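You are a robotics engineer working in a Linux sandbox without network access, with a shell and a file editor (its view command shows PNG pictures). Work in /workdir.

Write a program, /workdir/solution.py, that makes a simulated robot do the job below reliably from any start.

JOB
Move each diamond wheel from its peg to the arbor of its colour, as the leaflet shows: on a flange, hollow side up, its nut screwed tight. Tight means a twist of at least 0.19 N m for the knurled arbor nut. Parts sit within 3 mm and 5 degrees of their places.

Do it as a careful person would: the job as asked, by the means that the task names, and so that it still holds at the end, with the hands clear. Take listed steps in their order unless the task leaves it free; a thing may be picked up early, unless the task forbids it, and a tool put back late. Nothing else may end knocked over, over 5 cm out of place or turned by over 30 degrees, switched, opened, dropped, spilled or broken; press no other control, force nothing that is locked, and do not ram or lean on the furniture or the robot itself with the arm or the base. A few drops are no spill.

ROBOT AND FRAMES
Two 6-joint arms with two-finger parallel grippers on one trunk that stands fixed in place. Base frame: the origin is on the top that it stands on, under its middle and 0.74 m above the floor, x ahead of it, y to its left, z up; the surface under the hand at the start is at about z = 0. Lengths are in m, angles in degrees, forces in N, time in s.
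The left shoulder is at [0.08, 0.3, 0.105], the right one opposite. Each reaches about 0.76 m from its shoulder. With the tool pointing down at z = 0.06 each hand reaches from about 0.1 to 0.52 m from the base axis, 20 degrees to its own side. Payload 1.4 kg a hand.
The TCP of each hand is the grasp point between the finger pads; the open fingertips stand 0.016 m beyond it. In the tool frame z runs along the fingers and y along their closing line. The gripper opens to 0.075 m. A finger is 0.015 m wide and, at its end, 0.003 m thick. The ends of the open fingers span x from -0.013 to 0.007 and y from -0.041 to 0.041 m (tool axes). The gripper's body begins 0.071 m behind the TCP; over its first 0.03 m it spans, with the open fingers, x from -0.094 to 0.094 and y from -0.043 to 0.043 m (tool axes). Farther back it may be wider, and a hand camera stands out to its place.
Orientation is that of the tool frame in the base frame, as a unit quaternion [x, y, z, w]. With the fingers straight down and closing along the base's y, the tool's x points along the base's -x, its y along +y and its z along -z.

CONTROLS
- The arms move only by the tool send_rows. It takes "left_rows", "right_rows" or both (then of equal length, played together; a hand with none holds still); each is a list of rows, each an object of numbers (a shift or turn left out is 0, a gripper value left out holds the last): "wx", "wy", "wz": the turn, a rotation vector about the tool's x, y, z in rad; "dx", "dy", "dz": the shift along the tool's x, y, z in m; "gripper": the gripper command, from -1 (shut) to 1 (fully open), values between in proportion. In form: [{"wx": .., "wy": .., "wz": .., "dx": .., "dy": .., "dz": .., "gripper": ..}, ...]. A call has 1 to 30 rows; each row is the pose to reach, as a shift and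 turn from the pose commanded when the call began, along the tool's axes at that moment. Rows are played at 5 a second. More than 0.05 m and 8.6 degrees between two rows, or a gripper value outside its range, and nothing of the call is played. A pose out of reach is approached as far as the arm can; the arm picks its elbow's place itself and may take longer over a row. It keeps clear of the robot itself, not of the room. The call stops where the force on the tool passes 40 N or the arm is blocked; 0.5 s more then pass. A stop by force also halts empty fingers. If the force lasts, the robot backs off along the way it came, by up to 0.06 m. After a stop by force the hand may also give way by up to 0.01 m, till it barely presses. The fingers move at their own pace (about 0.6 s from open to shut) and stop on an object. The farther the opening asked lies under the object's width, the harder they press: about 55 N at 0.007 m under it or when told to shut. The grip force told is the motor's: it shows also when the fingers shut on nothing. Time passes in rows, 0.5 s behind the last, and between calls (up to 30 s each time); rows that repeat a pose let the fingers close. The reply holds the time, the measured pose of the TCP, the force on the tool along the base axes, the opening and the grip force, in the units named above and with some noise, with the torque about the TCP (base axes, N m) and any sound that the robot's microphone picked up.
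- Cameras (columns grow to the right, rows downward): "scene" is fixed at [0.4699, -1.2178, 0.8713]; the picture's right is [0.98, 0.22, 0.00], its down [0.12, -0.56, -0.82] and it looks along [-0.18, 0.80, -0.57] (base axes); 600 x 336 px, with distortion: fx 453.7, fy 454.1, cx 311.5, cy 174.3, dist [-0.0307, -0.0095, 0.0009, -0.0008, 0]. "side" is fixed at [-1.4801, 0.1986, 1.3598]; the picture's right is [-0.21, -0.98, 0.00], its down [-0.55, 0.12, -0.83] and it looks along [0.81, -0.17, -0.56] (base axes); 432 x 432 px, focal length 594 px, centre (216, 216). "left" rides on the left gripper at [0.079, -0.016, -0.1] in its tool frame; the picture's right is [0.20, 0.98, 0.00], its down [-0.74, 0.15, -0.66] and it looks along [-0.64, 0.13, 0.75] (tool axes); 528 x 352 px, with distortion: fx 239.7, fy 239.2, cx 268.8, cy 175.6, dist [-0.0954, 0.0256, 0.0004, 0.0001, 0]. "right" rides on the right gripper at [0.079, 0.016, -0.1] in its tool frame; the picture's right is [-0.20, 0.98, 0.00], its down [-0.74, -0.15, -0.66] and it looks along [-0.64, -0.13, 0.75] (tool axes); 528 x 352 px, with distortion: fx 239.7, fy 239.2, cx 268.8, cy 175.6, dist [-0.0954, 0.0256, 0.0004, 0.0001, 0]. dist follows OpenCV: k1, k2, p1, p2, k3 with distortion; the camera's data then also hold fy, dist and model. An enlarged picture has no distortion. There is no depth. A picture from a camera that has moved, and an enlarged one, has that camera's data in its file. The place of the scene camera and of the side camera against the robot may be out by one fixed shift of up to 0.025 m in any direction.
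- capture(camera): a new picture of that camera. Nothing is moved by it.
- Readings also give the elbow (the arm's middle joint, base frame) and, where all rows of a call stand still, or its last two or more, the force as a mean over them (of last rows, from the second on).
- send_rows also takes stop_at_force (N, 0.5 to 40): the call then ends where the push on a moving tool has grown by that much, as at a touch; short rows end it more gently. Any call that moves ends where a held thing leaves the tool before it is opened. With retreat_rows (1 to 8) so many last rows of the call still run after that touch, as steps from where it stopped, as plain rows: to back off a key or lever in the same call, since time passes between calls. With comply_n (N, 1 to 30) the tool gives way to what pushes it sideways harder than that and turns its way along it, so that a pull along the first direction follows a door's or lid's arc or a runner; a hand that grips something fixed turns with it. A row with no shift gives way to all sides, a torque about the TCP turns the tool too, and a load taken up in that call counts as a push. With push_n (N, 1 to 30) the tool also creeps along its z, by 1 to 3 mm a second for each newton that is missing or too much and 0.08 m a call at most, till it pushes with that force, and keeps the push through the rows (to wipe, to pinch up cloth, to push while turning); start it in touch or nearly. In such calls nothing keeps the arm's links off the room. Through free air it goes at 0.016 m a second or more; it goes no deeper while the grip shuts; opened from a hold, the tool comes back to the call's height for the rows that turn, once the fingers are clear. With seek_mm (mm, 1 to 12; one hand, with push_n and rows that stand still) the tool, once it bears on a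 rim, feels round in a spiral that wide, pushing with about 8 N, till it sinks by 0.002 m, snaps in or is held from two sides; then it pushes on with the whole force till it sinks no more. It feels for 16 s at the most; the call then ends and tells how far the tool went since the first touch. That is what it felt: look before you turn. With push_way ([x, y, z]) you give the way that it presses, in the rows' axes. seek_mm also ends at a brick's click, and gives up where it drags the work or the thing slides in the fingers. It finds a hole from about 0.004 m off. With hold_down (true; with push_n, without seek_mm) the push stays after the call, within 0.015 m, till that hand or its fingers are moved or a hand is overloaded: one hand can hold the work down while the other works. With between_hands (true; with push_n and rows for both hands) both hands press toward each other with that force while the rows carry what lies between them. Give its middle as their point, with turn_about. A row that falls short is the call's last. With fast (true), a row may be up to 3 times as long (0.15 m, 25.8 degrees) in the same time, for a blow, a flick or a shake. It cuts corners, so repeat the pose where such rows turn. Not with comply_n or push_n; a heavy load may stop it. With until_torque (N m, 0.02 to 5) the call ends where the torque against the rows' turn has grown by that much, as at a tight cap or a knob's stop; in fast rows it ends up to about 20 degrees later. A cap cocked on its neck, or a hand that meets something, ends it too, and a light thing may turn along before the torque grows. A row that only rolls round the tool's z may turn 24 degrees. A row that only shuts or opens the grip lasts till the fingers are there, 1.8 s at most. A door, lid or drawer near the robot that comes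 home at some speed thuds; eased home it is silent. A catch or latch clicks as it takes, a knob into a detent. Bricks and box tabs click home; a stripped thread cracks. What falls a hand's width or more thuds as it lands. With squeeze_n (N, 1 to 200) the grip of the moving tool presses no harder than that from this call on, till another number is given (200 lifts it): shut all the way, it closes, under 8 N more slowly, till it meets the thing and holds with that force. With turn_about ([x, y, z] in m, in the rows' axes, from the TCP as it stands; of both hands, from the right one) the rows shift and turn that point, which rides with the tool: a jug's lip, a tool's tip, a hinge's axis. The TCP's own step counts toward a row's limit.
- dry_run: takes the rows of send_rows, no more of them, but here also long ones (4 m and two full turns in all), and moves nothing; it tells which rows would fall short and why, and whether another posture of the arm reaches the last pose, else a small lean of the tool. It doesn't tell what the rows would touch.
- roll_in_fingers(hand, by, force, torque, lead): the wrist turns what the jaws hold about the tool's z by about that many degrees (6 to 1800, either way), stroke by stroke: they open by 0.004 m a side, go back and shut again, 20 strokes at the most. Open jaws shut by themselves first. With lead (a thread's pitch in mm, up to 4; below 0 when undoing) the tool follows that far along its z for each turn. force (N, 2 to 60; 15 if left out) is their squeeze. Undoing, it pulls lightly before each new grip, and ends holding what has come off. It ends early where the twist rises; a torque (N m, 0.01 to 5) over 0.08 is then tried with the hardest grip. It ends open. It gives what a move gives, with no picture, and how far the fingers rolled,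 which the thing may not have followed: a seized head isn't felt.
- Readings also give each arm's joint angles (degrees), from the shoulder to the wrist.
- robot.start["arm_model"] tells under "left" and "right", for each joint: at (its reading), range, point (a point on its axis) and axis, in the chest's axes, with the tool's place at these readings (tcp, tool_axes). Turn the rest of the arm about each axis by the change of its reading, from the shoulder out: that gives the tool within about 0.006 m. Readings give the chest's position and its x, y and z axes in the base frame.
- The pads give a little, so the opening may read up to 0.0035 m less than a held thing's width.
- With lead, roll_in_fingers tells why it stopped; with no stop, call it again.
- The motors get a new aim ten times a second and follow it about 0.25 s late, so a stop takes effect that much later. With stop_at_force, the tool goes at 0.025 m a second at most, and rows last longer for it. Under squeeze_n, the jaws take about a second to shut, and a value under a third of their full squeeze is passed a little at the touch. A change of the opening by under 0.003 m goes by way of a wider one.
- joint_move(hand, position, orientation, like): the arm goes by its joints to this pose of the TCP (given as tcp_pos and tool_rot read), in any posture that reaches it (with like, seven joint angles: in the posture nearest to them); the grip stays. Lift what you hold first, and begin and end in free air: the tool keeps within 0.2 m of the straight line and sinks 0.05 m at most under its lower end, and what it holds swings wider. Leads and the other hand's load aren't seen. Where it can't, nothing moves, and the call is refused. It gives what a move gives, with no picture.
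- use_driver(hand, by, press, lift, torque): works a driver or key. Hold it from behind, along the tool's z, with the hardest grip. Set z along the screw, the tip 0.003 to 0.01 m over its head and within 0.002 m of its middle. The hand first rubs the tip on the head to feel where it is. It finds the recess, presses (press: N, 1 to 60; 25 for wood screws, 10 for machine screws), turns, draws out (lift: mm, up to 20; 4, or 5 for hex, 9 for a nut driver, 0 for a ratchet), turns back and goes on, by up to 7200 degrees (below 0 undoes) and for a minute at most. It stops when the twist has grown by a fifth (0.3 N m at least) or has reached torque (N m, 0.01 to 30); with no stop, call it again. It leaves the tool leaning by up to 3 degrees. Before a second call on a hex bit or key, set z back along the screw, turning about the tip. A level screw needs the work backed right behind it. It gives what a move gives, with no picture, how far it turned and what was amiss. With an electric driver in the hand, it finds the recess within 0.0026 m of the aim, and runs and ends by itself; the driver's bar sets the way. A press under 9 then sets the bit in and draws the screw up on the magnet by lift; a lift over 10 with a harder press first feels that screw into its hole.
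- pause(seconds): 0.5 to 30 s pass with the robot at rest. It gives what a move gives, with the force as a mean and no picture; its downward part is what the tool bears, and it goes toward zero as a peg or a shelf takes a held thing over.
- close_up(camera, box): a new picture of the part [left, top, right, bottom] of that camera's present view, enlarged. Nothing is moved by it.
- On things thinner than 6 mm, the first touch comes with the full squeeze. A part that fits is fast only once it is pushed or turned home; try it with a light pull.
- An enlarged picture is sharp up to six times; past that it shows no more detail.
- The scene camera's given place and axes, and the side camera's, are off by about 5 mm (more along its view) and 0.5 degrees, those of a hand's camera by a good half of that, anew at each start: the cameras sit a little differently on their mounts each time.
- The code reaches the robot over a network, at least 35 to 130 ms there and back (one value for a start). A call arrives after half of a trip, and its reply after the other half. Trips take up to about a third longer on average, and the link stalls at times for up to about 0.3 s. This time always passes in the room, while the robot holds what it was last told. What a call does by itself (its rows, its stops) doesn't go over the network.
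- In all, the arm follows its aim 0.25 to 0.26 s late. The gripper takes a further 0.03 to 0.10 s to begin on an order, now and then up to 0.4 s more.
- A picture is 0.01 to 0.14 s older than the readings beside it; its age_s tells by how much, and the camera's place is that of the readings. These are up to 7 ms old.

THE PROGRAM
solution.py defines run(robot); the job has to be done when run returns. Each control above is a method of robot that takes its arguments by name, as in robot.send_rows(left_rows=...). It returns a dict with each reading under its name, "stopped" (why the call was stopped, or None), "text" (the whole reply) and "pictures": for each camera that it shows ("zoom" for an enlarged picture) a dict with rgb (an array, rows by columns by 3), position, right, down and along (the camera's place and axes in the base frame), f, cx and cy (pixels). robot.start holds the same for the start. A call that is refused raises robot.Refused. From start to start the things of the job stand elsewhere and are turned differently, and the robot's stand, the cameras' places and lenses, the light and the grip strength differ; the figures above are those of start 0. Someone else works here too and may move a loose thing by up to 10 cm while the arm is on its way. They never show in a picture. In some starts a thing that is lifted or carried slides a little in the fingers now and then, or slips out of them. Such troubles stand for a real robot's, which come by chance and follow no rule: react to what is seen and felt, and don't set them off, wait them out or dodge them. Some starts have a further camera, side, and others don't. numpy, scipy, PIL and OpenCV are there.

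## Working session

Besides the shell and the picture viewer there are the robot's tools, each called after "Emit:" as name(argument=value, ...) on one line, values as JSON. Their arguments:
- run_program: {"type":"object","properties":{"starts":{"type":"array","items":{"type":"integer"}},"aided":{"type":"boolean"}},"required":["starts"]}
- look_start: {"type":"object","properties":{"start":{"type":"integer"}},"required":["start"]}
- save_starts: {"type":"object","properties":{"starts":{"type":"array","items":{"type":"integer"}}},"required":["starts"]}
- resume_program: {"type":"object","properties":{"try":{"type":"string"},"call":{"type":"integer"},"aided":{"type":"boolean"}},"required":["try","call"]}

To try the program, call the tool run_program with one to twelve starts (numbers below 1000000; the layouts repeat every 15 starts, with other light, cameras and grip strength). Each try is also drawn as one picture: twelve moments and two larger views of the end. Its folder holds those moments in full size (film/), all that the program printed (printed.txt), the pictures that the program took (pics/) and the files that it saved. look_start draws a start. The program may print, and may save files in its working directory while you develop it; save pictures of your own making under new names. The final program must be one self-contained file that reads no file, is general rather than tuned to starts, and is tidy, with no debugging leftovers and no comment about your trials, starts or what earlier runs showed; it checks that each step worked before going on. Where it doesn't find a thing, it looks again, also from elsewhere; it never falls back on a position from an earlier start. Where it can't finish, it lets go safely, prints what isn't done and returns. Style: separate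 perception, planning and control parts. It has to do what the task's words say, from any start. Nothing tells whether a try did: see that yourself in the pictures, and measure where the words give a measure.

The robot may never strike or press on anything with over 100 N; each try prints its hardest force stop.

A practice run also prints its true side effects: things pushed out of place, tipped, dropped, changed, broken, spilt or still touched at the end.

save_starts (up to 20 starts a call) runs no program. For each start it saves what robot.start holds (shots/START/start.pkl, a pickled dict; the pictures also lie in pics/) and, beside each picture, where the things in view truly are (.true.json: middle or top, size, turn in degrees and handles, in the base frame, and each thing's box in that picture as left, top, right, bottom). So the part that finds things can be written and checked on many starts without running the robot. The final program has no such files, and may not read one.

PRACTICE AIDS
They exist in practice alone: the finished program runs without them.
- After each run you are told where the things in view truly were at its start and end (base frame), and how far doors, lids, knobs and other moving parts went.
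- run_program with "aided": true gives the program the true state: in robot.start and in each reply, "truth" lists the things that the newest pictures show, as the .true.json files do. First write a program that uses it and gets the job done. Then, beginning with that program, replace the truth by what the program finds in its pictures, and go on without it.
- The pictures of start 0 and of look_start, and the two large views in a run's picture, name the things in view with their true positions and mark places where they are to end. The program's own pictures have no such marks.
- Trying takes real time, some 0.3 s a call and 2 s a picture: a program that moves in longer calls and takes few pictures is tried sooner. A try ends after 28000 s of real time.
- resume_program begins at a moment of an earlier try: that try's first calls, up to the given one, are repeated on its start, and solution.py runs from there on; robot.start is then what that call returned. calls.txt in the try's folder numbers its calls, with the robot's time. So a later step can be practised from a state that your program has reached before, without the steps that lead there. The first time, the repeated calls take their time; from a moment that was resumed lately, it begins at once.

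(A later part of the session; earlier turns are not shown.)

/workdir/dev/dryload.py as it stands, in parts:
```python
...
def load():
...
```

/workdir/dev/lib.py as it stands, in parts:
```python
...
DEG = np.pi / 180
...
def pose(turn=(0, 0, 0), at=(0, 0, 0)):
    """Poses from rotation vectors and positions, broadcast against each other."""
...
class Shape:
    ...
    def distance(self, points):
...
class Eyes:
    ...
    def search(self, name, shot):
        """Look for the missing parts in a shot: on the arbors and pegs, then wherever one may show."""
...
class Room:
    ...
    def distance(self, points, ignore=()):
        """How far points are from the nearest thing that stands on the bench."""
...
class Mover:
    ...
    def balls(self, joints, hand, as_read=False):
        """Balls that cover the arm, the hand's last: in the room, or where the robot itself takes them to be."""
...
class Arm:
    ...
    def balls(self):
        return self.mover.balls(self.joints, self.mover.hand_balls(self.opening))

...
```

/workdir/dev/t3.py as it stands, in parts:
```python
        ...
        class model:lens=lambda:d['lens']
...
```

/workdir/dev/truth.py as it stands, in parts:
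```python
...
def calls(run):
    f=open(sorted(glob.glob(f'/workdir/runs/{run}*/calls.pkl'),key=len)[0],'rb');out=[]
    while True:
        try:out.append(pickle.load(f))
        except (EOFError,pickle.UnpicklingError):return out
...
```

```bash
cd /workdir && cat src/10_geometry.py src/15_kinematics.py; cat dev/t.py dev/base.py
```

```text
"""Mount three diamond wheels on their arbors: flanges first, then wheels, then nuts.

Everything is reckoned in the frame of the arbor plate: its origin lies on the bench
under the middle arbor, x runs along the row of arbors and y towards the feed pegs.
Lengths are in metres and angles in radians; a pose is a 4 x 4 matrix.
"""
import contextlib
import itertools
import re
from collections import Counter, namedtuple

import cv2
import numpy as np
from scipy.sparse.csgraph import dijkstra
from scipy.spatial.transform import Rotation

MM = 1e-3
DEG = np.pi / 180
UP = np.array([0.0, 0.0, 1.0])


class Setback(Exception):
    """A step did not work; the state has to be looked at again."""


# --------------------------------------------------------------------------- geometry

def pose(turn=(0, 0, 0), at=(0, 0, 0)):
    """Poses from rotation vectors and positions, broadcast against each other."""
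    turn, at = np.broadcast_arrays(np.asarray(turn, float), np.asarray(at, float))
    out = np.zeros(at.shape[:-1] + (4, 4))
    matrices = Rotation.from_rotvec(np.array(turn).reshape(-1, 3)).as_matrix()
    out[..., :3, :3] = matrices.reshape(at.shape[:-1] + (3, 3))
    out[..., :3, 3] = at
    out[..., 3, 3] = 1
    return out


def hinge(axis, angle, at=(0, 0, 0)):
    """Poses turned about one coordinate axis (0, 1 or 2)."""
    out = np.tile(np.eye(4), np.shape(angle) + (1, 1))
    i, j = (axis + 1) % 3, (axis + 2) % 3
    out[..., i, i] = out[..., j, j] = np.cos(angle)
    out[..., j, i] = np.sin(angle)
    out[..., i, j] = -out[..., j, i]
    out[..., :3, 3] = at
    return out


def shift(x=0.0, y=0.0, z=0.0):
    return hinge(2, 0.0, (x, y, z))


inverse = np.linalg.inv


def carry(frame, points):
    """Points of a frame, given in the frame's parent."""
    return np.asarray(points) @ frame[:3, :3].T + frame[:3, 3]


def local(frame, points):
    return (np.asarray(points) - frame[:3, 3]) @ frame[:3, :3]


def nudge(frame, step):
    """Turn a frame about its own origin by step[:3] and shift it by step[3:]."""
    step = np.asarray(step)
    out = pose(step[..., :3]) @ frame
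    out[..., :3, 3] = frame[..., :3, 3] + step[..., 3:]
    return out


def gap(a, b):
    """The step that nudges a into b."""
    turn = b[..., :3, :3] @ np.swapaxes(a[..., :3, :3], -1, -2)
    vector = Rotation.from_matrix(turn.reshape(-1, 3, 3)).as_rotvec().reshape(turn.shape[:-1])
    return np.concatenate([vector, b[..., :3, 3] - a[..., :3, 3]], -1)


def length(vectors):
    return np.linalg.norm(vectors, axis=-1)


def unit(vectors):
    return vectors / (length(vectors)[..., None] + 1e-12)


def lean(frame):
    """The angle between a frame's z axis and the vertical."""
    return np.arccos(np.clip(frame[..., 2, 2], -1, 1))


def circle(count):
    angle = np.linspace(0, 2 * np.pi, count, endpoint=False)
    return np.stack([np.cos(angle), np.sin(angle), 0 * angle], -1)


def spread(turn, move):
    """A pose covariance from standard deviations, one for all axes or one for each."""
    return np.diag(np.r_[np.broadcast_to(turn, 3), np.broadcast_to(move, 3)] ** 2 + 1e-14)


# ------------------------------------------------------------------------- kinematics

# Each joint's axis and its place on the link before it.
JOINTS = ((2, (0, 0, 0)), (1, (0.02, 0, 0.105)), (1, (0, 0, 0.264)),
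          (1, (-0.06, 0, 0.245)), (0, (0, 0, 0.074)), (2, (0, 0, 0)))
JOINT_LOW = np.array([-148, -88, 29, -88, -88, -118]) * DEG
JOINT_HIGH = np.array([148, 118, 175, 88, 88, 118]) * DEG
WRIST_TO_TOOL = shift(0.044, 0, 0.1663)
FEET = {"left": shift(0.06, 0.3), "right": shift(0.06, -0.3)}
MIDDLE_POSTURE = np.array([0, 25, 74, 81, 0, 0]) * DEG      # here the tool is close to where it is read
FULL_OPENING = 75 * MM


def link_poses(joints):
    """The poses of five links and of the tool in the frame of the arm's foot."""
    steps = (hinge(axis, joints[..., i], at) for i, (axis, at) in enumerate(JOINTS))
    frames = list(itertools.accumulate(steps, np.matmul))
    return frames[:5] + [frames[5] @ WRIST_TO_TOOL]


def solve_joints(tool):
    """The joints for tool poses, elbow up; out of reach, the elbow comes out below its range."""
    wrist = (tool @ inverse(WRIST_TO_TOOL))[..., :3, 3]
    swing = np.arctan2(wrist[..., 1], wrist[..., 0])
    turned = hinge(2, -swing) @ tool
    pitch = np.arctan2(turned[..., 0, 2], turned[..., 2, 2]) % (2 * np.pi)
    side = -np.arcsin(np.clip(turned[..., 1, 2], -1, 1))
    rolled = hinge(0, -side) @ hinge(1, -pitch) @ turned
    shoulder, upper, fore, hand = (np.array(at) for _, at in JOINTS[1:5])
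    out = length(wrist[..., :2]) - shoulder[0] - hand[2] * np.sin(pitch)
    up = wrist[..., 2] - shoulder[2] - hand[2] * np.cos(pitch)
    a, b = length(upper), length(fore)
    bend = np.arccos(np.clip((out ** 2 + up ** 2 - a ** 2 - b ** 2) / (2 * a * b), -1, 1))
    lift = np.arctan2(out, up) - np.arctan2(b * np.sin(bend), a + b * np.cos(bend))
    elbow = bend - np.arctan2(fore[0], fore[2])
    roll = np.arctan2(rolled[..., 1, 0], rolled[..., 0, 0])
    return np.stack([swing, lift, elbow, pitch - lift - elbow, side, roll], -1)


def joint_room(joints):
    """How far the tightest joint is from the end of its range."""
    return np.minimum(joints - JOINT_LOW, JOINT_HIGH - joints).min(-1)


def tool_reading(reply, hand):
    return pose(Rotation.from_quat(reply[f"{hand}_tool_rot"]).as_rotvec(), reply[f"{hand}_tcp_pos"])
import sys,time;sys.path.insert(0,'/workdir/dev')
from lib import *
import truth as TR
from show import true_room
class R:pass
for N in map(int,sys.argv[1:]):
    r=R();r.start=TR.start(N);room=true_room(N);job=Job(r,room);t=time.time()
    a,b=job.arms
    for x,y in((a,b),(b,a)):x.mover.other_arm=y.mover.balls(y.mover.rest_posture(),y.mover.hand_balls(FULL_OPENING))
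    print('==',N,a.name,np.round(a.mover.rest_posture()/DEG),np.round(b.mover.rest_posture()/DEG))
    for kind in SHAPES:
        for i in range(8):
            ch=job.choices(kind)
            if not ch:break
            part,arbor=ch[0];t=time.time();tr=plan_transfer(room,job.arms,part,arbor)
            if tr is None:print('  NONE',part,part.at,arbor);break
            print('  ',part,np.round(part.at,2)[:2],arbor if tr.goal.arbor else np.round(tr.goal.pose[:2,3],2),tr.arm.name,round(tr.cost,2),round(tr.pick.grip.tilt/DEG),round(tr.pick.opening/MM),np.round(tr.pick.joints/DEG),f'{time.time()-t:.1f}s',end=' ')
            room.place(part,tr.goal.pose)
            if kind=='nut' and tr.goal.arbor:
                w=plan_stroke(a.mover,part,arbor);print('stroke',len(w),w and round(w[0].grip.tilt/DEG),end='')
            print()
import numpy as np, cv2, pickle
from scipy.spatial.transform import Rotation as Ro
np.set_printoptions(precision=4,suppress=True,linewidth=170)
BASE={'left':np.array([0.06,0.3,0]),'right':np.array([0.06,-0.3,0])}
def Rx(a):c,s=np.cos(a),np.sin(a);return np.array([[1,0,0],[0,c,-s],[0,s,c]])
def Ry(a):c,s=np.cos(a),np.sin(a);return np.array([[c,0,s],[0,1,0],[-s,0,c]])
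def Rz(a):c,s=np.cos(a),np.sin(a);return np.array([[c,-s,0],[s,c,0],[0,0,1]])
def T(R=np.eye(3),p=(0,0,0)):
    M=np.eye(4);M[:3,:3]=R;M[:3,3]=p;return M
inv=np.linalg.inv
def rv(R):return Ro.from_matrix(R[:3,:3]).as_rotvec()
def ex(v):return Ro.from_rotvec(v).as_matrix()
LO=np.radians([-148,-88,2,-88,-88,-118]);HI=np.radians([148,118,175,88,88,118])
def frames(h,q):
    F=[T(Rz(q[0]),BASE[h])]
    F.append(F[-1]@T(Ry(q[1]),(0.02,0,0.105)))
    F.append(F[-1]@T(Ry(q[2]),(0,0,0.264)))
    F.append(F[-1]@T(Ry(q[3]),(-0.06,0,0.245)))
    F.append(F[-1]@T(Rx(q[4]),(0,0,0.074)))
    F.append(F[-1]@T(Rz(q[5])))
    F.append(F[-1]@T(p=(0.044,0,0.1663)))
    return F
def fk(h,q):return frames(h,q)[-1]
def ik(h,M):
    W=M[:3,3]-M[:3,:3]@[0.044,0,0.1663]-BASE[h]
    q0=np.arctan2(W[1],W[0]);R=Rz(-q0)@M[:3,:3];z=R[:,2]
    q4=-np.arcsin(np.clip(z[1],-1,1));pitch=np.arctan2(z[0],z[2])%(2*np.pi)
    Q=(Ry(pitch)@Rx(q4)).T@R;q5=np.arctan2(Q[1,0],Q[0,0])
    r=np.hypot(W[0],W[1])-0.02-0.074*np.sin(pitch);u=W[2]-0.105-0.074*np.cos(pitch)
    a,b=0.264,np.hypot(.06,.245)
    c=(r*r+u*u-a*a-b*b)/(2*a*b)
    if abs(c)>1:return None
    e=np.arccos(c);q1=np.arctan2(r,u)-np.arctan2(b*np.sin(e),a+b*c);q2=e+np.arctan2(.06,.245)
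    return np.array([q0,q1,q2,pitch-q1-q2,q4,q5])
def ok(q,m=0):return q is not None and (q>=LO+np.radians(m)).all() and (q<=HI-np.radians(m)).all()
def readq(h,r):
    a=np.array(r[h+'_joint angles']);q=np.array([a[0],a[1],a[3],a[4],a[5]-90,a[6]])
    if h=='left':q*=[-1,1,1,1,-1,-1]
    return np.radians(q)
def like(h,q):
    a=np.degrees(q)*([-1,1,1,1,-1,-1] if h=='left' else 1)
    return [float(x) for x in (a[0],a[1],0,a[2],a[3],a[4]+90,a[5])]
def readT(h,r):return T(Ro.from_quat(r[h+'_tool_rot']).as_matrix(),r[h+'_tcp_pos'])
def down(yaw,tilt=0,side=0):
    return Rz(yaw)@Ry(np.pi-tilt)@Rx(side)
def camT(p):return T(Ro.from_matrix(np.array([p['right'],p['down'],p['along']]).T).as_matrix(),p['position'])
def row(A,B,**k):
    D=inv(A)@B;w=rv(D)
    return dict(dx=D[0,3],dy=D[1,3],dz=D[2,3],wx=w[0],wy=w[1],wz=w[2],**k)
def jmove(robot,h,q):
    M=fk(h,q)
    return robot.joint_move(hand=h,position=M[:3,3].tolist(),orientation=Ro.from_matrix(M[:3,:3]).as_quat().tolist(),like=like(h,q))
def project(p,C,X):
    Y=(np.asarray(X)-C[:3,3])@C[:3,:3]
    x,y=Y[...,0]/Y[...,2],Y[...,1]/Y[...,2]
    if 'dist' in p:
        k1,k2,p1,p2,k3=p['dist'];r2=x*x+y*y;g=1+r2*(k1+r2*(k2+r2*k3))
        x,y=x*g+2*p1*x*y+p2*(r2+2*x*x),y*g+p1*(r2+2*y*y)+2*p2*x*y
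    return np.stack([p['f']*x+p['cx']-.5,p.get('fy',p['f'])*y+p['cy']-.5],-1)
def sheet(ims,cols,name,scale=1):
    h=max(i.shape[0] for i in ims);w=max(i.shape[1] for i in ims)
    rows=(len(ims)+cols-1)//cols
    S=np.zeros((rows*h,cols*w,3),np.uint8)
    for k,i in enumerate(ims):
        if i.ndim==2:i=np.dstack([i]*3)
        S[k//cols*h:k//cols*h+i.shape[0],k%cols*w:k%cols*w+i.shape[1]]=i
    if scale!=1:S=cv2.resize(S,None,fx=scale,fy=scale,interpolation=cv2.INTER_CUBIC if scale>1 else cv2.INTER_AREA)
    cv2.imwrite(name,S[...,::-1])
```

```bash
cd /workdir/dev && cat log.py; python - <<'EOF'
import pickle,numpy as np
from lib import *
np.set_printoptions(suppress=True,linewidth=200,precision=1)
f=open('../runs/016_start2/calls.pkl','rb');C=[]
while True:
    try:C.append(pickle.load(f))
    except EOFError:break
print(len(C),type(C[0]),[type(x) for x in C[0]])
for n in (209,212,213,220,224,225):
    c=C[n];r=c[-1]
    print(n,c[0] if not isinstance(c[0],dict) else '',r['right_joint angles'],r['text'][:300].replace('\n',' | '))
job=pickle.load(open('../runs/016_start2/o/0225_job.pkl','rb'))
a=job.arms[0];print(a.model.values[:6]/DEG,a.reading/DEG,a.joints/DEG,a.command/DEG,a.lead/DEG)
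EOF
cat ../src/40_calibration.py
```

```text
import time,pickle,lib,numpy as np,cv2
from show import overlay
F=open('log.txt','w');T0=time.time()
def log(*a):print(f'{time.time()-T0:5.0f}',*a,file=F,flush=True)
def mm(x):return (np.asarray(x)*1e3).round(1)
def dg(x):return np.degrees(x).round(2)
class Rec:
    def __init__(s,r):s.r=r;s.start=r.start;s.Refused=r.Refused;s.f=open('calls.pkl','wb');pickle.dump(('start',{},r.start),s.f);s.n=0;s.last=r.start
    def __getattr__(s,k):
        def f(**kw):
            s.n+=1
            try:r=getattr(s.r,k)(**kw)
            except s.Refused as e:log('REFUSED',s.n,k,e);pickle.dump((k,kw,str(e)),s.f);raise
            pickle.dump((k,kw,r),s.f);s.f.flush();s.last=r
            if r.get('stopped'):log('STOP',s.n,k,r['stopped'])
            return r
        return f
def truth(robot,name,near,S):
    ts=[t for t in robot.last.get('truth',[]) if name in t['name']]
    if not ts:return None
    t=min(ts,key=lambda t:np.linalg.norm(lib.local(S,t['centre'])-near));return mm(lib.local(S,t['centre'])),t['tilt'],t['yaw']
420 <class 'tuple'> [<class 'str'>, <class 'dict'>, <class 'dict'>]
209 send_rows [13.0, 47.3, 0.0, 44.2, 75.7, 89.9, 62.8] time: 291.8 | left_tcp_pos: [0.059, 0.6131, 0.4219] | left_tool_rot: [0.625, -0.623, -0.335, -0.33] | left_force: [0.0, 0.5, 0.9] | left_moment: [0.03, 0.0, 0.04] | left_gripper_width: 0.0751 | left_grasp_force: 0.1 | left_joint angles: [-89.9, 0.2, 0.0, 41.4, 82.4, 90.5, 0.1] | left_elbow: [0.0599, 0.3211, 0.3688]
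212 send_rows [13.0, 47.0, 0.0, 44.4, 75.4, 90.7, 62.7] time: 294.6 | left_tcp_pos: [0.059, 0.6131, 0.4219] | left_tool_rot: [0.625, -0.623, -0.335, -0.33] | left_force: [0.2, 0.5, -0.9] | left_moment: [0.0, 0.0, 0.06] | left_gripper_width: 0.0751 | left_grasp_force: 0.1 | left_joint angles: [-89.9, 0.2, 0.0, 41.4, 82.4, 90.5, 0.1] | left_elbow: [0.0599, 0.3211, 0.3688]
213 send_rows [13.0, 46.9, 0.0, 44.3, 75.4, 90.7, 62.7] time: 297.0 | left_tcp_pos: [0.0591, 0.6131, 0.4219] | left_tool_rot: [0.625, -0.623, -0.335, -0.33] | left_force: [-0.1, 0.7, 0.5] | left_moment: [0.0, 0.03, 0.06] | left_gripper_width: 0.0751 | left_grasp_force: 0.1 | left_joint angles: [-89.9, 0.2, 0.0, 41.4, 82.4, 90.5, 0.1] | left_elbow: [0.0599, 0.3211, 0.368
220 send_rows [12.7, 48.2, 0.0, 50.3, 74.7, 90.3, 62.4] time: 313.8 | left_tcp_pos: [0.0591, 0.6131, 0.422] | left_tool_rot: [0.625, -0.623, -0.335, -0.33] | left_force: [0.1, 0.3, -0.1] | left_moment: [0.01, 0.02, 0.05] | left_gripper_width: 0.0751 | left_grasp_force: 0.2 | left_joint angles: [-89.9, 0.1, 0.0, 41.4, 82.3, 90.4, 0.0] | left_elbow: [0.0599, 0.3211, 0.368
224 send_rows [12.8, 48.3, 0.0, 50.7, 74.1, 90.3, 62.4] time: 321.7 | left_tcp_pos: [0.0591, 0.6131, 0.422] | left_tool_rot: [0.625, -0.623, -0.335, -0.33] | left_force: [-0.2, -0.4, -1.3] | left_mean force: [0.14, 0.26, 0.3] | left_moment: [-0.01, 0.0, 0.04] | left_gripper_width: 0.0751 | left_grasp_force: 0.1 | left_joint angles: [-89.9, 0.1, 0.0, 41.4, 82.3, 90.4, 0.
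225 send_rows [12.9, 50.4, 0.0, 47.5, 75.7, 90.9, 56.7] time: 323.1 | left_tcp_pos: [0.0591, 0.6131, 0.422] | left_tool_rot: [0.625, -0.623, -0.335, -0.33] | left_force: [0.1, -0.6, 0.5] | left_moment: [-0.04, 0.02, 0.02] | left_gripper_width: 0.0751 | left_grasp_force: 0.2 | left_joint angles: [-89.9, 0.1, 0.0, 41.4, 82.4, 90.5, 0.0] | left_elbow: [0.0599, 0.3211, 0.36
[ 0.3 -0.2  0.6  1.7 -0.4 -0.4] [12.9 50.3 47.6 75.6  0.9 56.7] [13.  50.3 47.5 75.6  0.9 56.8] [12.9 49.9 39.5 83.9  0.5 62.6] [[-0.6 -2.5 -0.9 -1.  -0.8 -0.7]
 [ 0.6  1.4  0.8  2.7  1.3  0.9]]

# ------------------------------------------------- perception: where the arms truly are

class Calibration:
    """Where an arm's links truly are for what its motors read, learnt from its camera.

    The unknowns, six of each: the foot's pose, the joints' zeros, their play, their sag,
    and the camera's pose on the gripper.
    """

    USUAL = np.r_[np.zeros(12), np.array((0.17, 0.04, 0.02, 0.06, 0.12, 0.08)) * DEG,
                  np.array((0, 0.27, 0.3, 0.7, 0.4, 0)) * DEG, np.zeros(6)]
    DOUBT = np.r_[np.array((0.6, 0.6, 1.5)) * DEG, np.array((18, 18, 9)) * MM,
                  np.array((0.2, 0.7, 0.7, 2.5, 2.5, 2.5)) * DEG, np.full(6, 0.08 * DEG),
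                  np.full(6, 0.3 * DEG), np.full(3, 0.2 * DEG), np.full(3, 2 * MM)]
    UNMODELLED = spread(0.12 * DEG, 0.4 * MM)

    def __init__(self, foot, mount):
        self.foot, self.mount = foot, mount
        self.values, self.cov = self.USUAL.copy(), np.diag(self.DOUBT ** 2)
        self.sightings = []          # (motor readings, sense, evidence); no readings: a look at the fingers
        self.latest = np.eye(4)      # what the newest picture showed beyond the model

    @staticmethod
    def sag(joints):
        slopes = np.cumsum(joints[..., 1:4], -1)
        side = np.sin(joints[..., 4:5]) * np.cos(slopes[..., 2:])
        return np.concatenate([0 * side, np.sin(slopes - (0, 0.24, 0)), side, 0 * side], -1)

    def joints(self, reading, sense, values=None):
        """The joints behind their play; sense is the way that each motor last turned."""
        return reading - (self.values if values is None else values)[..., 12:18] * sense

    def links(self, joints, values=None):
        foot = self.latest @ self.foot if values is None else self.foot
        values = self.values if values is None else values
        bent = joints + values[..., 6:12] + values[..., 18:24] * self.sag(joints)
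        return [foot @ pose(values[..., :3], values[..., 3:6]) @ link for link in link_poses(bent)]

    def tool(self, joints):
        return self.links(joints)[-1]

    def lens(self, values=None):
        """The camera's pose in the tool's frame."""
        return nudge(self.mount, (self.values if values is None else values)[..., 24:])

    def joints_for(self, tool):
        bent = solve_joints(inverse(self.latest @ self.foot @ pose(self.values[:3], self.values[3:6])) @ tool)
        joints = bent - self.values[6:12]
        return joints - self.values[18:24] * self.sag(joints - self.values[18:24] * self.sag(joints))

    def cameras(self, reading, sense):
        """The camera's pose under the present unknowns, and its slopes along each of them."""
        values = self.values + np.vstack([np.zeros(30), 1e-5 * np.eye(30)])
        poses = self.lens(values)
        if reading is not None:
            poses = self.links(self.joints(reading, sense, values), values)[-1] @ poses
        return poses[0], gap(poses[0], poses[1:]).T / 1e-5

    def expect(self, reading, sense):
        """The camera's pose and its covariance."""
        camera, slope = self.cameras(reading, sense)
        return camera, slope @ self.cov @ slope.T + self.UNMODELLED

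    def learn(self, reading, sense, evidence):
        blur = inverse(np.eye(6) + evidence.information @ self.UNMODELLED)
        self.sightings.append((reading, sense, Evidence(evidence.camera, blur @ evidence.information, blur @ evidence.pull)))
        for _ in range(3 if len(self.sightings) < 16 else 1):
            information, pull = np.diag(self.DOUBT ** -2.0), (self.USUAL - self.values) / self.DOUBT ** 2
            for *motors, (seen, weight, push) in self.sightings:
                camera, slope = self.cameras(*motors)
                miss = gap(camera, seen)
                surprise = miss @ inverse(np.eye(6) + weight @ slope @ self.cov @ slope.T) @ weight @ miss
                trust = 1 / (1 + max(surprise, 0) / 25)
                information += trust * slope.T @ weight @ slope
                pull += trust * slope.T @ (weight @ miss + push)
            self.cov = inverse(information)
            self.values = self.values + self.cov @ pull
        if reading is not None:
            self.latest = evidence.camera @ inverse(self.cameras(reading, sense)[0])
```

```bash
cd /workdir/dev && python - <<'EOF'
import pickle,numpy as np
from lib import *
np.set_printoptions(suppress=True,linewidth=200,precision=3)
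job=pickle.load(open('../runs/016_start2/o/0225_job.pkl','rb'))
a=job.arms[0];room=job.room
print(room.stand, room.leaflet.pose[:3,3],a.tool, a.model.foot[:3,3])
c,r=a.balls();print(np.c_[c,r,room.distance(c)-r][list(range(10))+list(range(-12,0))])
f=open('../runs/016_start2/calls.pkl','rb');C=[]
while True:
    try:C.append(pickle.load(f))
    except EOFError:break
for n in range(207,228):
    r=C[n][-1]
    if 'right_moment' in r:print(n,C[n][0],r['right_joint angles'],r['right_force'],r['right_moment'],r['text'].split('\n')[-1][:150] if 'chest axes' not in r['text'].split('\n')[-1] else '')
EOF
ls ../runs/016_start2 ../runs/016_start2/film; ls ../runs/016_start2/o | sed -n '/^02[0-2]/p'
```

```text
[[ 0.707 -0.707 -0.    -0.358]
 [ 0.707  0.707  0.    -0.134]
 [ 0.     0.     1.     0.   ]
 [ 0.     0.     0.     1.   ]] [-0.024  0.322  0.   ] [[-1.     0.027  0.001  0.126]
 [ 0.027  1.    -0.01   0.112]
 [-0.001 -0.01  -1.     0.051]
 [ 0.     0.     0.     1.   ]] [-0.103 -0.304  0.   ]
[[-0.036 -0.221  0.144  0.048  0.006]
 [-0.01  -0.178  0.187  0.048  0.069]
 [ 0.017 -0.135  0.229  0.048  0.133]
 [ 0.038 -0.1    0.263  0.048  0.185]
 [ 0.055 -0.073  0.319  0.048  0.243]
 [ 0.087 -0.021  0.311  0.048  0.251]
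 [ 0.119  0.031  0.303  0.048  0.243]
 [ 0.144  0.072  0.297  0.048  0.233]
 [ 0.17   0.113  0.291  0.048  0.195]
 [ 0.199  0.16   0.216  0.048  0.118]
 [ 0.132  0.097  0.107  0.018  0.052]
 [ 0.195  0.079  0.145  0.033  0.066]
 [ 0.196  0.111  0.145  0.033  0.09 ]
 [ 0.197  0.143  0.144  0.033  0.087]
 [ 0.153  0.08   0.145  0.033  0.055]
 [ 0.154  0.112  0.145  0.033  0.077]
 [ 0.155  0.144  0.144  0.033  0.073]
 [ 0.17   0.112  0.179  0.04   0.131]
 [ 0.17   0.113  0.217  0.046  0.16 ]
 [ 0.121  0.114  0.169  0.018  0.143]
 [ 0.081  0.115  0.162  0.018  0.136]
 [ 0.04   0.134  0.159  0.026  0.125]]
207 send_rows [3.6, 23.0, 0.0, 77.5, 69.2, 91.4, 2.2] [-6.9, -0.2, -4.4] [-0.03, -0.09, -0.03] 
209 send_rows [13.0, 47.3, 0.0, 44.2, 75.7, 89.9, 62.8] [4.4, 2.4, 0.2] [0.1, -0.41, 0.03] 
212 send_rows [13.0, 47.0, 0.0, 44.4, 75.4, 90.7, 62.7] [-4.9, -1.2, -3.9] [0.13, -0.41, -0.04] 
213 send_rows [13.0, 46.9, 0.0, 44.3, 75.4, 90.7, 62.7] [-3.8, -0.7, -3.2] [0.09, -0.44, 0.0] 
214 send_rows [13.0, 47.0, 0.0, 45.2, 75.6, 90.7, 62.7] [-2.7, -0.5, -4.4] [0.14, -0.4, -0.01] 
215 send_rows [13.0, 47.2, 0.0, 45.2, 75.8, 90.7, 62.7] [4.1, 1.3, -0.2] [0.12, -0.32, -0.01] 
216 send_rows [13.0, 46.9, 0.0, 45.6, 75.5, 90.6, 62.7] [-9.5, -2.6, -5.3] [0.11, -0.51, 0.0] 
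217 send_rows [13.0, 47.2, 0.0, 46.0, 75.9, 90.6, 62.7] [0.7, -0.6, -1.9] [0.08, -0.33, 0.03] 
218 send_rows [13.0, 47.1, 0.0, 46.4, 75.8, 90.7, 62.7] [-6.9, -2.8, -4.9] [0.13, -0.44, 0.0] 
219 send_rows [13.0, 47.2, 0.0, 46.6, 75.9, 90.7, 62.7] [-2.4, -0.8, -2.9] [0.07, -0.34, 0.02] 
220 send_rows [12.7, 48.2, 0.0, 50.3, 74.7, 90.3, 62.4] [6.7, 1.1, 0.5] [-0.02, -0.02, 0.0] 
221 send_rows [12.8, 48.2, 0.0, 50.4, 74.7, 90.3, 62.4] [4.7, 0.8, 0.5] [0.01, -0.07, 0.01] 
222 send_rows [12.8, 48.2, 0.0, 50.7, 74.6, 90.7, 62.4] [2.1, 0.1, 0.0] [0.06, -0.03, 0.01] 
223 send_rows [12.9, 48.3, 0.0, 50.7, 74.2, 90.7, 62.5] [9.4, 2.3, 2.3] [0.01, -0.05, 0.03] 
224 send_rows [12.8, 48.3, 0.0, 50.7, 74.1, 90.3, 62.4] [10.6, 2.8, 2.7] [-0.02, 0.06, 0.0] 
225 send_rows [12.9, 50.4, 0.0, 47.5, 75.7, 90.9, 56.7] [14.0, 2.2, 3.9] [-0.11, -0.11, 0.08] stopped in row 5 (right hand): the force on the tool passed its limit at 40 N (the readings are from after the stop); the commanded pose is now the me
226 joint_move [12.9, 49.4, 0.0, 48.6, 74.6, 90.9, 57.8] [-13.6, -3.6, -4.8] [0.05, -0.11, -0.09] stops so far: 1, the hardest at 40 N
227 send_rows [13.0, 42.9, 0.0, 47.3, 76.2, 91.2, 57.6] [4.6, 1.0, 0.4] [0.04, -0.01, -0.06] stops so far: 1, the hardest at 40 N
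../runs/016_start2:
calls.pkl
calls.txt
film
film.png
log.txt
o
pics
printed.txt
solution.py

../runs/016_start2/film:
00_0s.png
01_40s.png
02_66s.png
03_105s.png
04_132s.png
05_186s.png
06_232s.png
07_327s.png
08_407s.png
09_569s.png
10_673s.png
11_761s.png
0206_job.pkl
0206_measure.jpg
0211_measure.jpg
0225_job.pkl
```

```bash
cd /workdir/dev && grep -H " mv " ../runs/01[4567]_*/log.txt | python -c "
import sys,re
for l in sys.stdin:
    m=re.search(r'err \[([^\]]*)\]',l);e=list(map(float,m[1].split()))
    if max(map(abs,e))>2.2:print(l[8:20],l.split('#')[1][:150].strip())
" | head -50
cat > j4.py <<'EOF'
import pickle,numpy as np,glob
def calls(run):
    f=open(f'../runs/{run}/calls.pkl','rb')
    while True:
        try:yield pickle.load(f)
        except EOFError:return
if __name__=='__main__':
  np.set_printoptions(suppress=True,linewidth=200,precision=0)
  for d in sorted(glob.glob('../runs/01[46]_*')):
    A=[]
    for k,kw,r in calls(d[8:]):
        if k=='send_rows':
            h='left' if 'left_rows' in kw else 'right';a=r[h+'_joint angles'];A.append((a[4],a[6]))
    A=np.array(A);print(d[8:],np.array([A[abs(A[:,1]-c)<10,0].max(initial=0) for c in range(-100,101,20)]))
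EOF
python j4.py
```

```text
014_start11/ 373 t731  mv r [-18.7 -0.9 2. -0.8 0.1 176.4] err [ 0.4 -0.2 -0.1 -0.5 -0.1 -2.8] [-2. -0.4 1.3] F [1.4, 1.2, 0.3] tw -0.47 w 37.4
014_start12/ 274 t494  mv l [-23.1 0.4 0.2 -0.6 0.5 171.9] err [ 0.1 0.3 -0.5 -0.2 -0.3 -2.9] [-0.2 1.3 1.5] F [-0.4, -0.5, -0.1] tw -0.47 w 37.6
014_start12/ 347 t682  mv l [-23.7 1.8 -0.5 -1.1 0.3 178.8] err [ 0. 0.3 -0.4 -0.3 0.2 -3.1] [0.5 0.7 0.5] F [0.5, -0.8, -1.5] tw -0.47 w 37.2
014_start3/l 310 t530  mv r [-14.2 -1.1 2.1 -1.2 0. 180.5] err [ 0.2 -0.2 -0.2 -0.2 0.2 -2.3] [-0.6 0.1 1.6] F [-3.9, -0.5, -0.9] tw -0.29 w 37.4
014_start3/l 423 t755  mv r [-0.2 0.5 6.8 -5.6 -0.4 -0.2] err [ 0.1 -0.3 -0.2 -5.4 0.2 -0. ] [ 9.5 21.6 -0.1] F [0.7, -0.4, -2.2] tw -0.07 w 55.6
014_start3/l 425 t761  mv r [ 10.7 -8.2 10.1 4.2 -0.4 -101.7] err [ 1.2 -0.8 -0.2 -7.8 -5.3 2.4] [-14.2 36.3 3.3] F [-3.5, 5.8, -1.7] tw 0.31 w 55.6
014_start3/l 426 t763  mv r [0. 0. 0. 3. 3. 0.] err [ 0.2 0.1 -0.1 -3.1 -3.1 -0.2] [-6.8 15.3 -0.1] F [-1.4, 0.5, -1.7] tw 0.03 w 55.6
014_start3/l 427 t766  mv r [0. 0. 0. 3. 3. 0.] err [ 0.1 -0.1 0.1 -3. -2.9 0.1] [-6.2 13.9 -0.1] F [-1.0, 1.1, -0.8] tw 0.04 w 55.6
014_start3/l 428 t769  mv r [0. 0. 0. 3. 3. 0.] err [ 0. 0.1 -0.1 -2.7 -2.9 -0.1] [-6.1 13.7 -0.3] F [-0.2, 1.7, -1.0] tw 0.02 w 55.6
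014_start3/l 429 t771  mv r [0. 0. 0. 3. 3. 0.] err [ 0.2 -0.1 0.1 -3. -2.6 0.1] [-6.3 13.5 -0.1] F [-3.0, 1.2, -1.9] tw 0.08 w 55.6
014_start3/l 430 t774  mv r [0. 0.5 0. 3. 3. 0. ] err [ 0.5 -0.2 -0.2 -2.7 -2.1 0. ] [-6.2 14.1 1.7] F [-1.8, 3.7, -0.8] tw 0.08 w 55.6
014_start3/l 431 t777  mv r [0. 0.5 0. 3. 3. 0. ] err [ 0.6 0. -0.4 -2.4 -2. -0. ] [-6.5 13.8 1.5] F [-0.3, 5.2, 0.8] tw 0.04 w 55.6
014_start3/l 432 t780  mv r [0. 0.6 0. 3. 3. 0. ] err [ 0.9 0.1 -0.4 -2.3 -1.5 -0. ] [-6.7 13.5 1.2] F [-1.0, 5.6, 1.1] tw 0.13 w 55.6
014_start3/l 436 t790  mv r [ 0.1 -0.5 -6.8 7.3 0. 0.1] err [-0. -0.2 -0. 2.6 2. -0.2] [ 3.8 -11.4 1.6] F [-2.3, -0.2, -0.5] tw -0.1 w 56.0
014_start3/l 437 t796  mv r [-14.8 7.2 -7.5 6.4 -5.6 100.3] err [-0. 0.3 -0.1 2.3 1.4 -0. ] [ 0.4 -10.2 0.6] F [-1.5, 0.2, -0.3] tw -0.01 w 56.0
014_start3/l 438 t799  mv r [-0. 0.2 6.8 -9.5 -1.4 -0. ] err [ 0. 0.2 -0.2 -2.3 1.2 0.1] [ 7.4 8.3 -1.6] F [0.4, 1.5, -0.2] tw -0.02 w 56.0
014_start3/l 441 t808  mv r [0. 0.6 0. 1.8 1.6 0. ] err [-0.1 -0.2 -0.1 2.3 4. -0.2] [ 9.6 -11.2 5. ] F [-2.0, 0.6, -0.4] tw -0.02 w 56.0
014_start3/l 491 t956  mv r [-17.7 -0.1 0.7 -0.8 -0.5 177.2] err [ 0.1 -0.2 -0. -0.3 -1.1 -2.7] [-3.6 1.2 2.1] F [-2.3, 1.4, 0.3] tw -0.34 w 37.4
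014_start3/l 506 t982  mv r [ 0. 2. 4.6 -6.2 0.1 -0.3] err [ 0.1 -0.5 0.2 -0. 3.1 -0.2] [ 3.4 -7.7 1.9] F [-0.9, -0.5, -0.3] tw 0.02 w 61.9
014_start3/l 563 t1144  mv r [-19. -0.7 1.3 -0.8 -0.4 183.4] err [ 0.1 -0.6 -0.3 -0.1 3.4 -2. ] [ 9.4 -0.4 1.3] F [0.2, 0.3, 1.8] tw -0.28 w 36.0
014_start4/l 245 t457  mv r [-14.8 0.5 0.2 -0.7 0.3 187.7] err [ 0.4 -0.1 -0.3 -0.4 -0. -3.3] [-1.8 2.2 1.5] F [-2.5, 0.6, 0.9] tw -0.49 w 37.2
014_start7/l 253 t485  mv r [0. 1.2 0. 0. 0. 0. ] err [ 0. 0. -2.3 1.6 0. 0. ] [ 1.3 1.8 12.1] F [5.5, 0.6, 9.0] tw 0.04 w 62.1
014_start7/l 256 t492  mv r [0. 0.9 0. 0.7 0. 0. ] err [ 0. 0.4 -2.4 1. 0.1 0.1] [ 2.6 3. 10.7] F [10.0, -1.2, 9.8] tw -0.0 w 62.1
014_start7/l 258 t498  mv r [ -0. 4.5 -16.3 11.8 -0. -0. ] err [-0. 0.6 3.2 -2.5 -0. -0. ] [ 0.9 0.4 -22. ] F [-31.5, -3.2, 2.2] tw -0.07 w 62.1
014_start7/l 259 t501  mv r [-0. -8.2 14.8 -8.8 0.1 -0. ] err [-0.1 -0.4 -0. -3.9 -0.1 -0. ] [ 8.8 8.6 14.8] F [3.5, -0.5, 1.8] tw -0.04 w 62.1
014_start7/l 262 t506  mv r [ -2.1 -49.8 35.2 44.2 -0.4 -71.9] err [ 0.2 -1.2 2.8 -1.7 0.1 0.2] [-2.9 -1. -5.4] F [-5.5, 0.1, -3.4] tw 0.04 w 62.1
014_start7/l 265 t512  mv r [ 3.5 45.9 -39.9 0.2 -1.9 57.4] err [ 0. 2.5 2.1 -1.2 0.1 0.1] [ -2.5 -2.8 -31. ] F [2.6, 0.4, -1.3] tw 0.02 w 62.1
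014_start7/l 268 t516  mv r [ 0. -3. 0. -0.8 0. 0. ] err [-0. 0.2 0.4 -2.3 0.1 0. ] [ 5.6 6. -1.8] F [-10.9, -0.1, -3.8] tw -0.04 w 62.1
014_start7/l 273 t527  mv r [ 0. -0.3 0. -1.4 -0.5 0. ] err [ 0. 0.1 1.7 -2.6 -0. 0. ] [ 2.5 3. -8.3] F [8.8, 0.5, 1.4] tw -0.01 w 62.1
014_start7/l 281 t546  mv r [ 0.2 4. -12.4 8.3 0.4 -0.1] err [-0.2 -0.1 3.5 -0.6 -0.2 -0.5] [ -4.3 -7.4 -15.9] F [8.8, 0.2, 2.3] tw -0.02 w 62.1
014_start7/l 318 t622  mv r [0. 0.8 0. 1.2 0. 0. ] err [-0.1 0.3 -2.4 0.2 0. 0.1] [ 4.5 4. 12.4] F [12.6, -0.4, 8.5] tw -0.02 w 62.1
014_start7/l 329 t646  mv r [0. 1. 0. 0. 0. 0.] err [ 0. 0.6 -3.2 2.2 -0.1 -0. ] [ 1.3 2.2 10.1] F [7.3, 0.9, 10.5] tw -0.02 w 62.1
014_start7/l 330 t648  mv r [0. 0.8 0. 0.3 0. 0. ] err [-0. 0.9 -3.4 2.1 0. -0. ] [1.8 1.5 8. ] F [-14.3, -1.8, 3.9] tw -0.03 w 62.1
014_start7/l 331 t650  mv r [0. 0.6 0. 0.5 0. 0. ] err [-0. 1.9 -5.2 2.4 -0.1 0.1] [3. 4.1 8.4] F [10.1, 0.8, 8.6] tw -0.03 w 62.1
014_start7/l 332 t652  mv r [0. 0.4 0. 1.3 0. 0. ] err [-0. 1.4 -4.6 0.1 0.1 -0. ] [ 7.5 7.5 16. ] F [-7.5, -0.5, 3.4] tw 0.01 w 62.1
014_start7/l 342 t673  mv r [ 0. 1.3 0. -0.8 -1.4 0. ] err [ 0. 0.1 -2.5 0.5 0.1 0. ] [ 4.3 4.7 15.3] F [1.0, -0.4, 7.8] tw -0.01 w 62.1
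014_start7/l 346 t684  mv r [0. 0.7 0. 1.9 0. 0. ] err [-0.1 -1.2 0.9 -2.3 0. 0.1] [ 4.6 4.1 13. ] F [-0.4, -0.3, 5.5] tw 0.06 w 62.1
014_start7/l 347 t687  mv r [ 0. 0.8 0. 1.6 -0.5 0. ] err [-0. 0.5 -2.6 -0. -0.1 0.1] [ 5.2 5.3 12.3] F [3.7, 0.0, 7.6] tw -0.0 w 62.1
014_start7/l 353 t698  mv r [0. 0. 0. 1. 0. 0.] err [ 0. 0.6 -0.3 2.4 0. 0. ] [ -5.5 -5.3 -11.2] F [-17.4, -1.3, -1.7] tw -0.03 w 62.1
014_start7/l 356 t707  mv r [0. 1. 0. 2.4 1.1 0. ] err [ 0. 0.2 -2.6 0.2 0.1 0. ] [ 4.9 5.5 15.1] F [2.4, -0.4, 6.1] tw 0.07 w 62.1
014_start7/l 359 t714  mv r [ 0. 0.8 0. 1.5 -0.5 0. ] err [-0. 0.4 -2.5 1.1 0.5 -0.1] [3.5 1.4 9.3] F [13.3, -1.3, 10.1] tw -0.0 w 62.1
014_start7/l 360 t717  mv r [ 0. 0.7 0. 0.8 -0.6 0. ] err [-0.4 1.6 -0.5 2.8 -0. -0.8] [ -3.1 -10.9 -21.3] F [5.1, -0.7, 1.8] tw -0.07 w 62.1
014_start7/l 371 t739  mv r [-0. 0.2 -7.8 7.5 -0. -0. ] err [ 0. 2.7 -0.2 0.7 -0.1 0. ] [ -3.5 -3.2 -30. ] F [17.2, 1.5, 1.7] tw 0.02 w 62.1
014_start7/l 378 t752  mv r [0. 0.3 0. 0. 0. 0. ] err [ 0. 2.8 -1.7 0.6 -0.1 0. ] [ -0.2 0.7 -20.5] F [-1.1, -0.3, -1.8] tw -0.01 w 62.1
014_start7/l 380 t758  mv r [ 0. 0.7 0. -1.5 0.5 0. ] err [-0.2 2.3 -0.8 0.2 -0.2 -0. ] [ 0.5 -1.5 -20.7] F [-3.4, -0.8, -2.1] tw 0.04 w 62.1
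014_start7/l 381 t761  mv r [ 0. -2. 0. 0.6 -0.4 0. ] err [ 0.1 0.7 -2.8 3.1 -0.2 0.2] [-3. -0.5 3. ] F [2.3, -0.3, 2.5] tw -0.05 w 62.1
014_start7/l 389 t772  mv r [-0. 0.3 6.9 -6.8 -0.2 -0.1] err [ 0. 2.3 -3.3 1.6 -0.2 0.1] [ 1.9 2.9 -5.9] F [-10.8, -0.2, -1.2] tw -0.01 w 62.1
014_start7/l 390 t774  mv r [ 0. -0.6 0. 1.2 0. 0. ] err [ 0.1 0.4 -2.3 2.1 0.1 0.1] [-0.9 1. 6.8] F [-4.2, -0.8, 0.5] tw -0.02 w 62.1
014_start7/l 391 t776  mv r [0. 0.6 0. 0. 0.6 0. ] err [ 0.1 2.6 -1.7 0.4 0.1 -0. ] [ 0. 1.2 -18.6] F [8.9, 0.1, -1.3] tw -0.03 w 62.1
014_start7/l 396 t789  mv r [0. 1.4 0. 1.6 0. 0. ] err [ 0.1 1. -2.3 0.6 -0.1 -0. ] [1.7 3.5 2.9] F [2.9, -0.5, 0.0] tw -0.03 w 62.1
014_start1 [ 0.  0. 74.  0.  0. 81.  0. 74.  0.  0. 82.]
014_start11 [68. 75.  0. 80. 73. 80. 80. 83.  0. 87.  0.]
014_start12 [81. 78. 76. 82. 67. 80. 79.  0. 82. 69. 70.]
014_start2 [82.  0. 75.  0.  0. 81.  0. 72.  0.  0. 71.]
014_start3 [72. 81. 63. 70. 77. 84. 82. 81. 79. 71. 76.]
014_start4 [69.  0. 69.  0. 57. 81. 72. 74. 81. 64. 68.]
014_start7 [82. 75. 70. 80. 74. 82. 74. 79.  0.  0. 84.]
014_start9 [83. 83. 84. 77. 82. 82. 83. 80. 83. 84. 81.]
016_start1 [81. 82. 70. 66. 77. 84. 70. 83. 80. 82. 84.]Exception ignored on flushing sys.stdout:
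BrokenPipeError: [Errno 32] Broken pipe
Traceback (most recent call last):
  File "/workdir/dev/j4.py", line 14, in <module>
    A=np.array(A);print(d[8:],np.array([A[abs(A[:,1]-c)<10,0].max(initial=0) for c in range(-100,101,20)]))
                                              ~^^^^^
IndexError: too many indices for array: array is 1-dimensional, but 2 were indexed
```

View /workdir/runs/016_start2/film/07_327s.png

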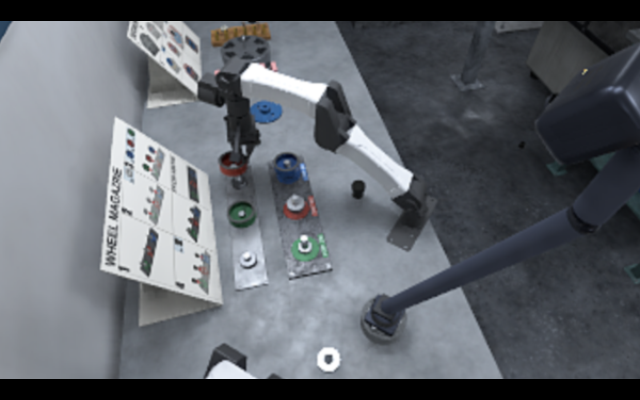

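```bash
cd /workdir/dev && grep -H " mv " ../runs/016_*/log.txt | python -c "
import sys,re
for l in sys.stdin:
    m=re.search(r'err \[([^\]]*)\]',l);e=list(map(float,m[1].split()))
    if max(map(abs,e[:5]))>2.2:print(l[8:20],l.split('#')[1][:130].strip())
" | grep -v "start2/l 21" | head -30
sed -i 's/01\[46\]_/016_/; s/A=np.array(A);/A=np.reshape(A,(-1,2));/' j4.py; python j4.py
```

```text
016_start12/ 395 t724  mv l [-23.9 0.4 0.8 -0.8 0.4 171. ] err [ 0.4 0. 0.4 -0.6 -2.4 -2. ] [-7.1 -4.5 0.3] F [-1.3, 4.3, -1.6] tw -0.2 w 37.2
016_start12/ 491 t981  mv l [-29.9 0.7 0.2 -0.8 0.6 165.1] err [ 0.5 -0. 0.4 -0.4 -2.5 -1.2] [-8.3 0.8 0.3] F [0.9, 4.4, -1.3] tw -0.16 w 37.2
016_start2/l 209 t292  mv r [ 9.2 24.6 -32.2 10.6 -0.8 60.6] err [ 0.1 -0.3 -1. -4.1 -0.8 -0.1] [ 7.6 19. 6.7] F [4.4, 2.4, 0.2] tw -0.03 w 23.
016_start4/l 260 t371  mv r [ 0.2 0.4 1.4 -2.5 0.1 0.2] err [-0.1 -0.4 -1.4 2.4 0. -0.1] [-1.2 -1.3 7.1] F [3.1, -2.0, 6.2] tw -0.03 w 37.2
016_start4/l 276 t398  mv r [ 0. -0.1 -7.2 7.2 0. 0. ] err [-0. -0.1 2.3 0.8 -0. -0.1] [ -6.7 -8.4 -14.7] F [-6.6, 0.0, -4.5] tw 0.0 w 37.2
016_start6/l 272 t461  mv r [ 0. 0.6 0.9 -2.3 0. 0. ] err [ 0.1 -0.5 -0.9 2.3 -0. 0.1] [-3.4 -1.2 5.1] F [2.4, 0.3, 4.1] tw -0.02 w 37.2
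016_start6/l 273 t463  mv r [-0.1 0.7 1.2 -2.8 0. -0.1] err [-0. -0.7 -1.3 2.8 -0. 0.1] [-3.1 -1.5 7. ] F [2.1, -0.3, 6.1] tw 0.0 w 37.2
016_start7/l 307 t525  mv r [ -0. 2.8 -12.6 9.8 -0. -0. ] err [ 0. 0.1 0.8 -5. -0. -0. ] [ 9.3 15.1 -2.1] F [-12.8, -3.0, -7.7] tw 0.09 w 37.2
016_start7/l 388 t722  mv r [-0. 0.1 -7.5 7.4 -0. -0. ] err [ 0. 0.8 -0.4 2.6 -0. -0.1] [ -5.6 -5.4 -12.9] F [8.7, 0.4, -0.1] tw 0.0 w 37.2
016_start1 [81. 82. 70. 66. 77. 84. 70. 83. 80. 82. 84.]
016_start10 [0. 0. 0. 0. 0. 0. 0. 0. 0. 0. 0.]
016_start11 [78. 68. 59. 75. 74. 82. 80. 83.  0. 67.  0.]
016_start12 [81. 81. 76.  0. 74. 81. 82. 79. 80. 78. 79.]
016_start14 [72. 80. 79. 84. 82. 82. 73. 80.  0. 82. 84.]
016_start2 [81.  0. 75.  0. 71. 83. 79. 72. 76. 65.  0.]
016_start4 [69. 68. 80.  0. 80. 82. 80. 74.  0. 67. 79.]
016_start5 [70. 75. 69.  0. 76. 84. 87. 80.  0. 80. 84.]
016_start6 [81. 79. 80. 74. 79. 82. 75. 74. 84. 81. 70.]
016_start7 [82. 75. 78. 81. 75. 83. 74. 72.  0. 66. 84.]
016_start8 [68. 80.  0.  0. 71. 82. 71. 81. 68. 66. 67.]
016_start9 [80. 82. 81. 85. 82. 82. 82. 83. 83. 83. 84.]
```

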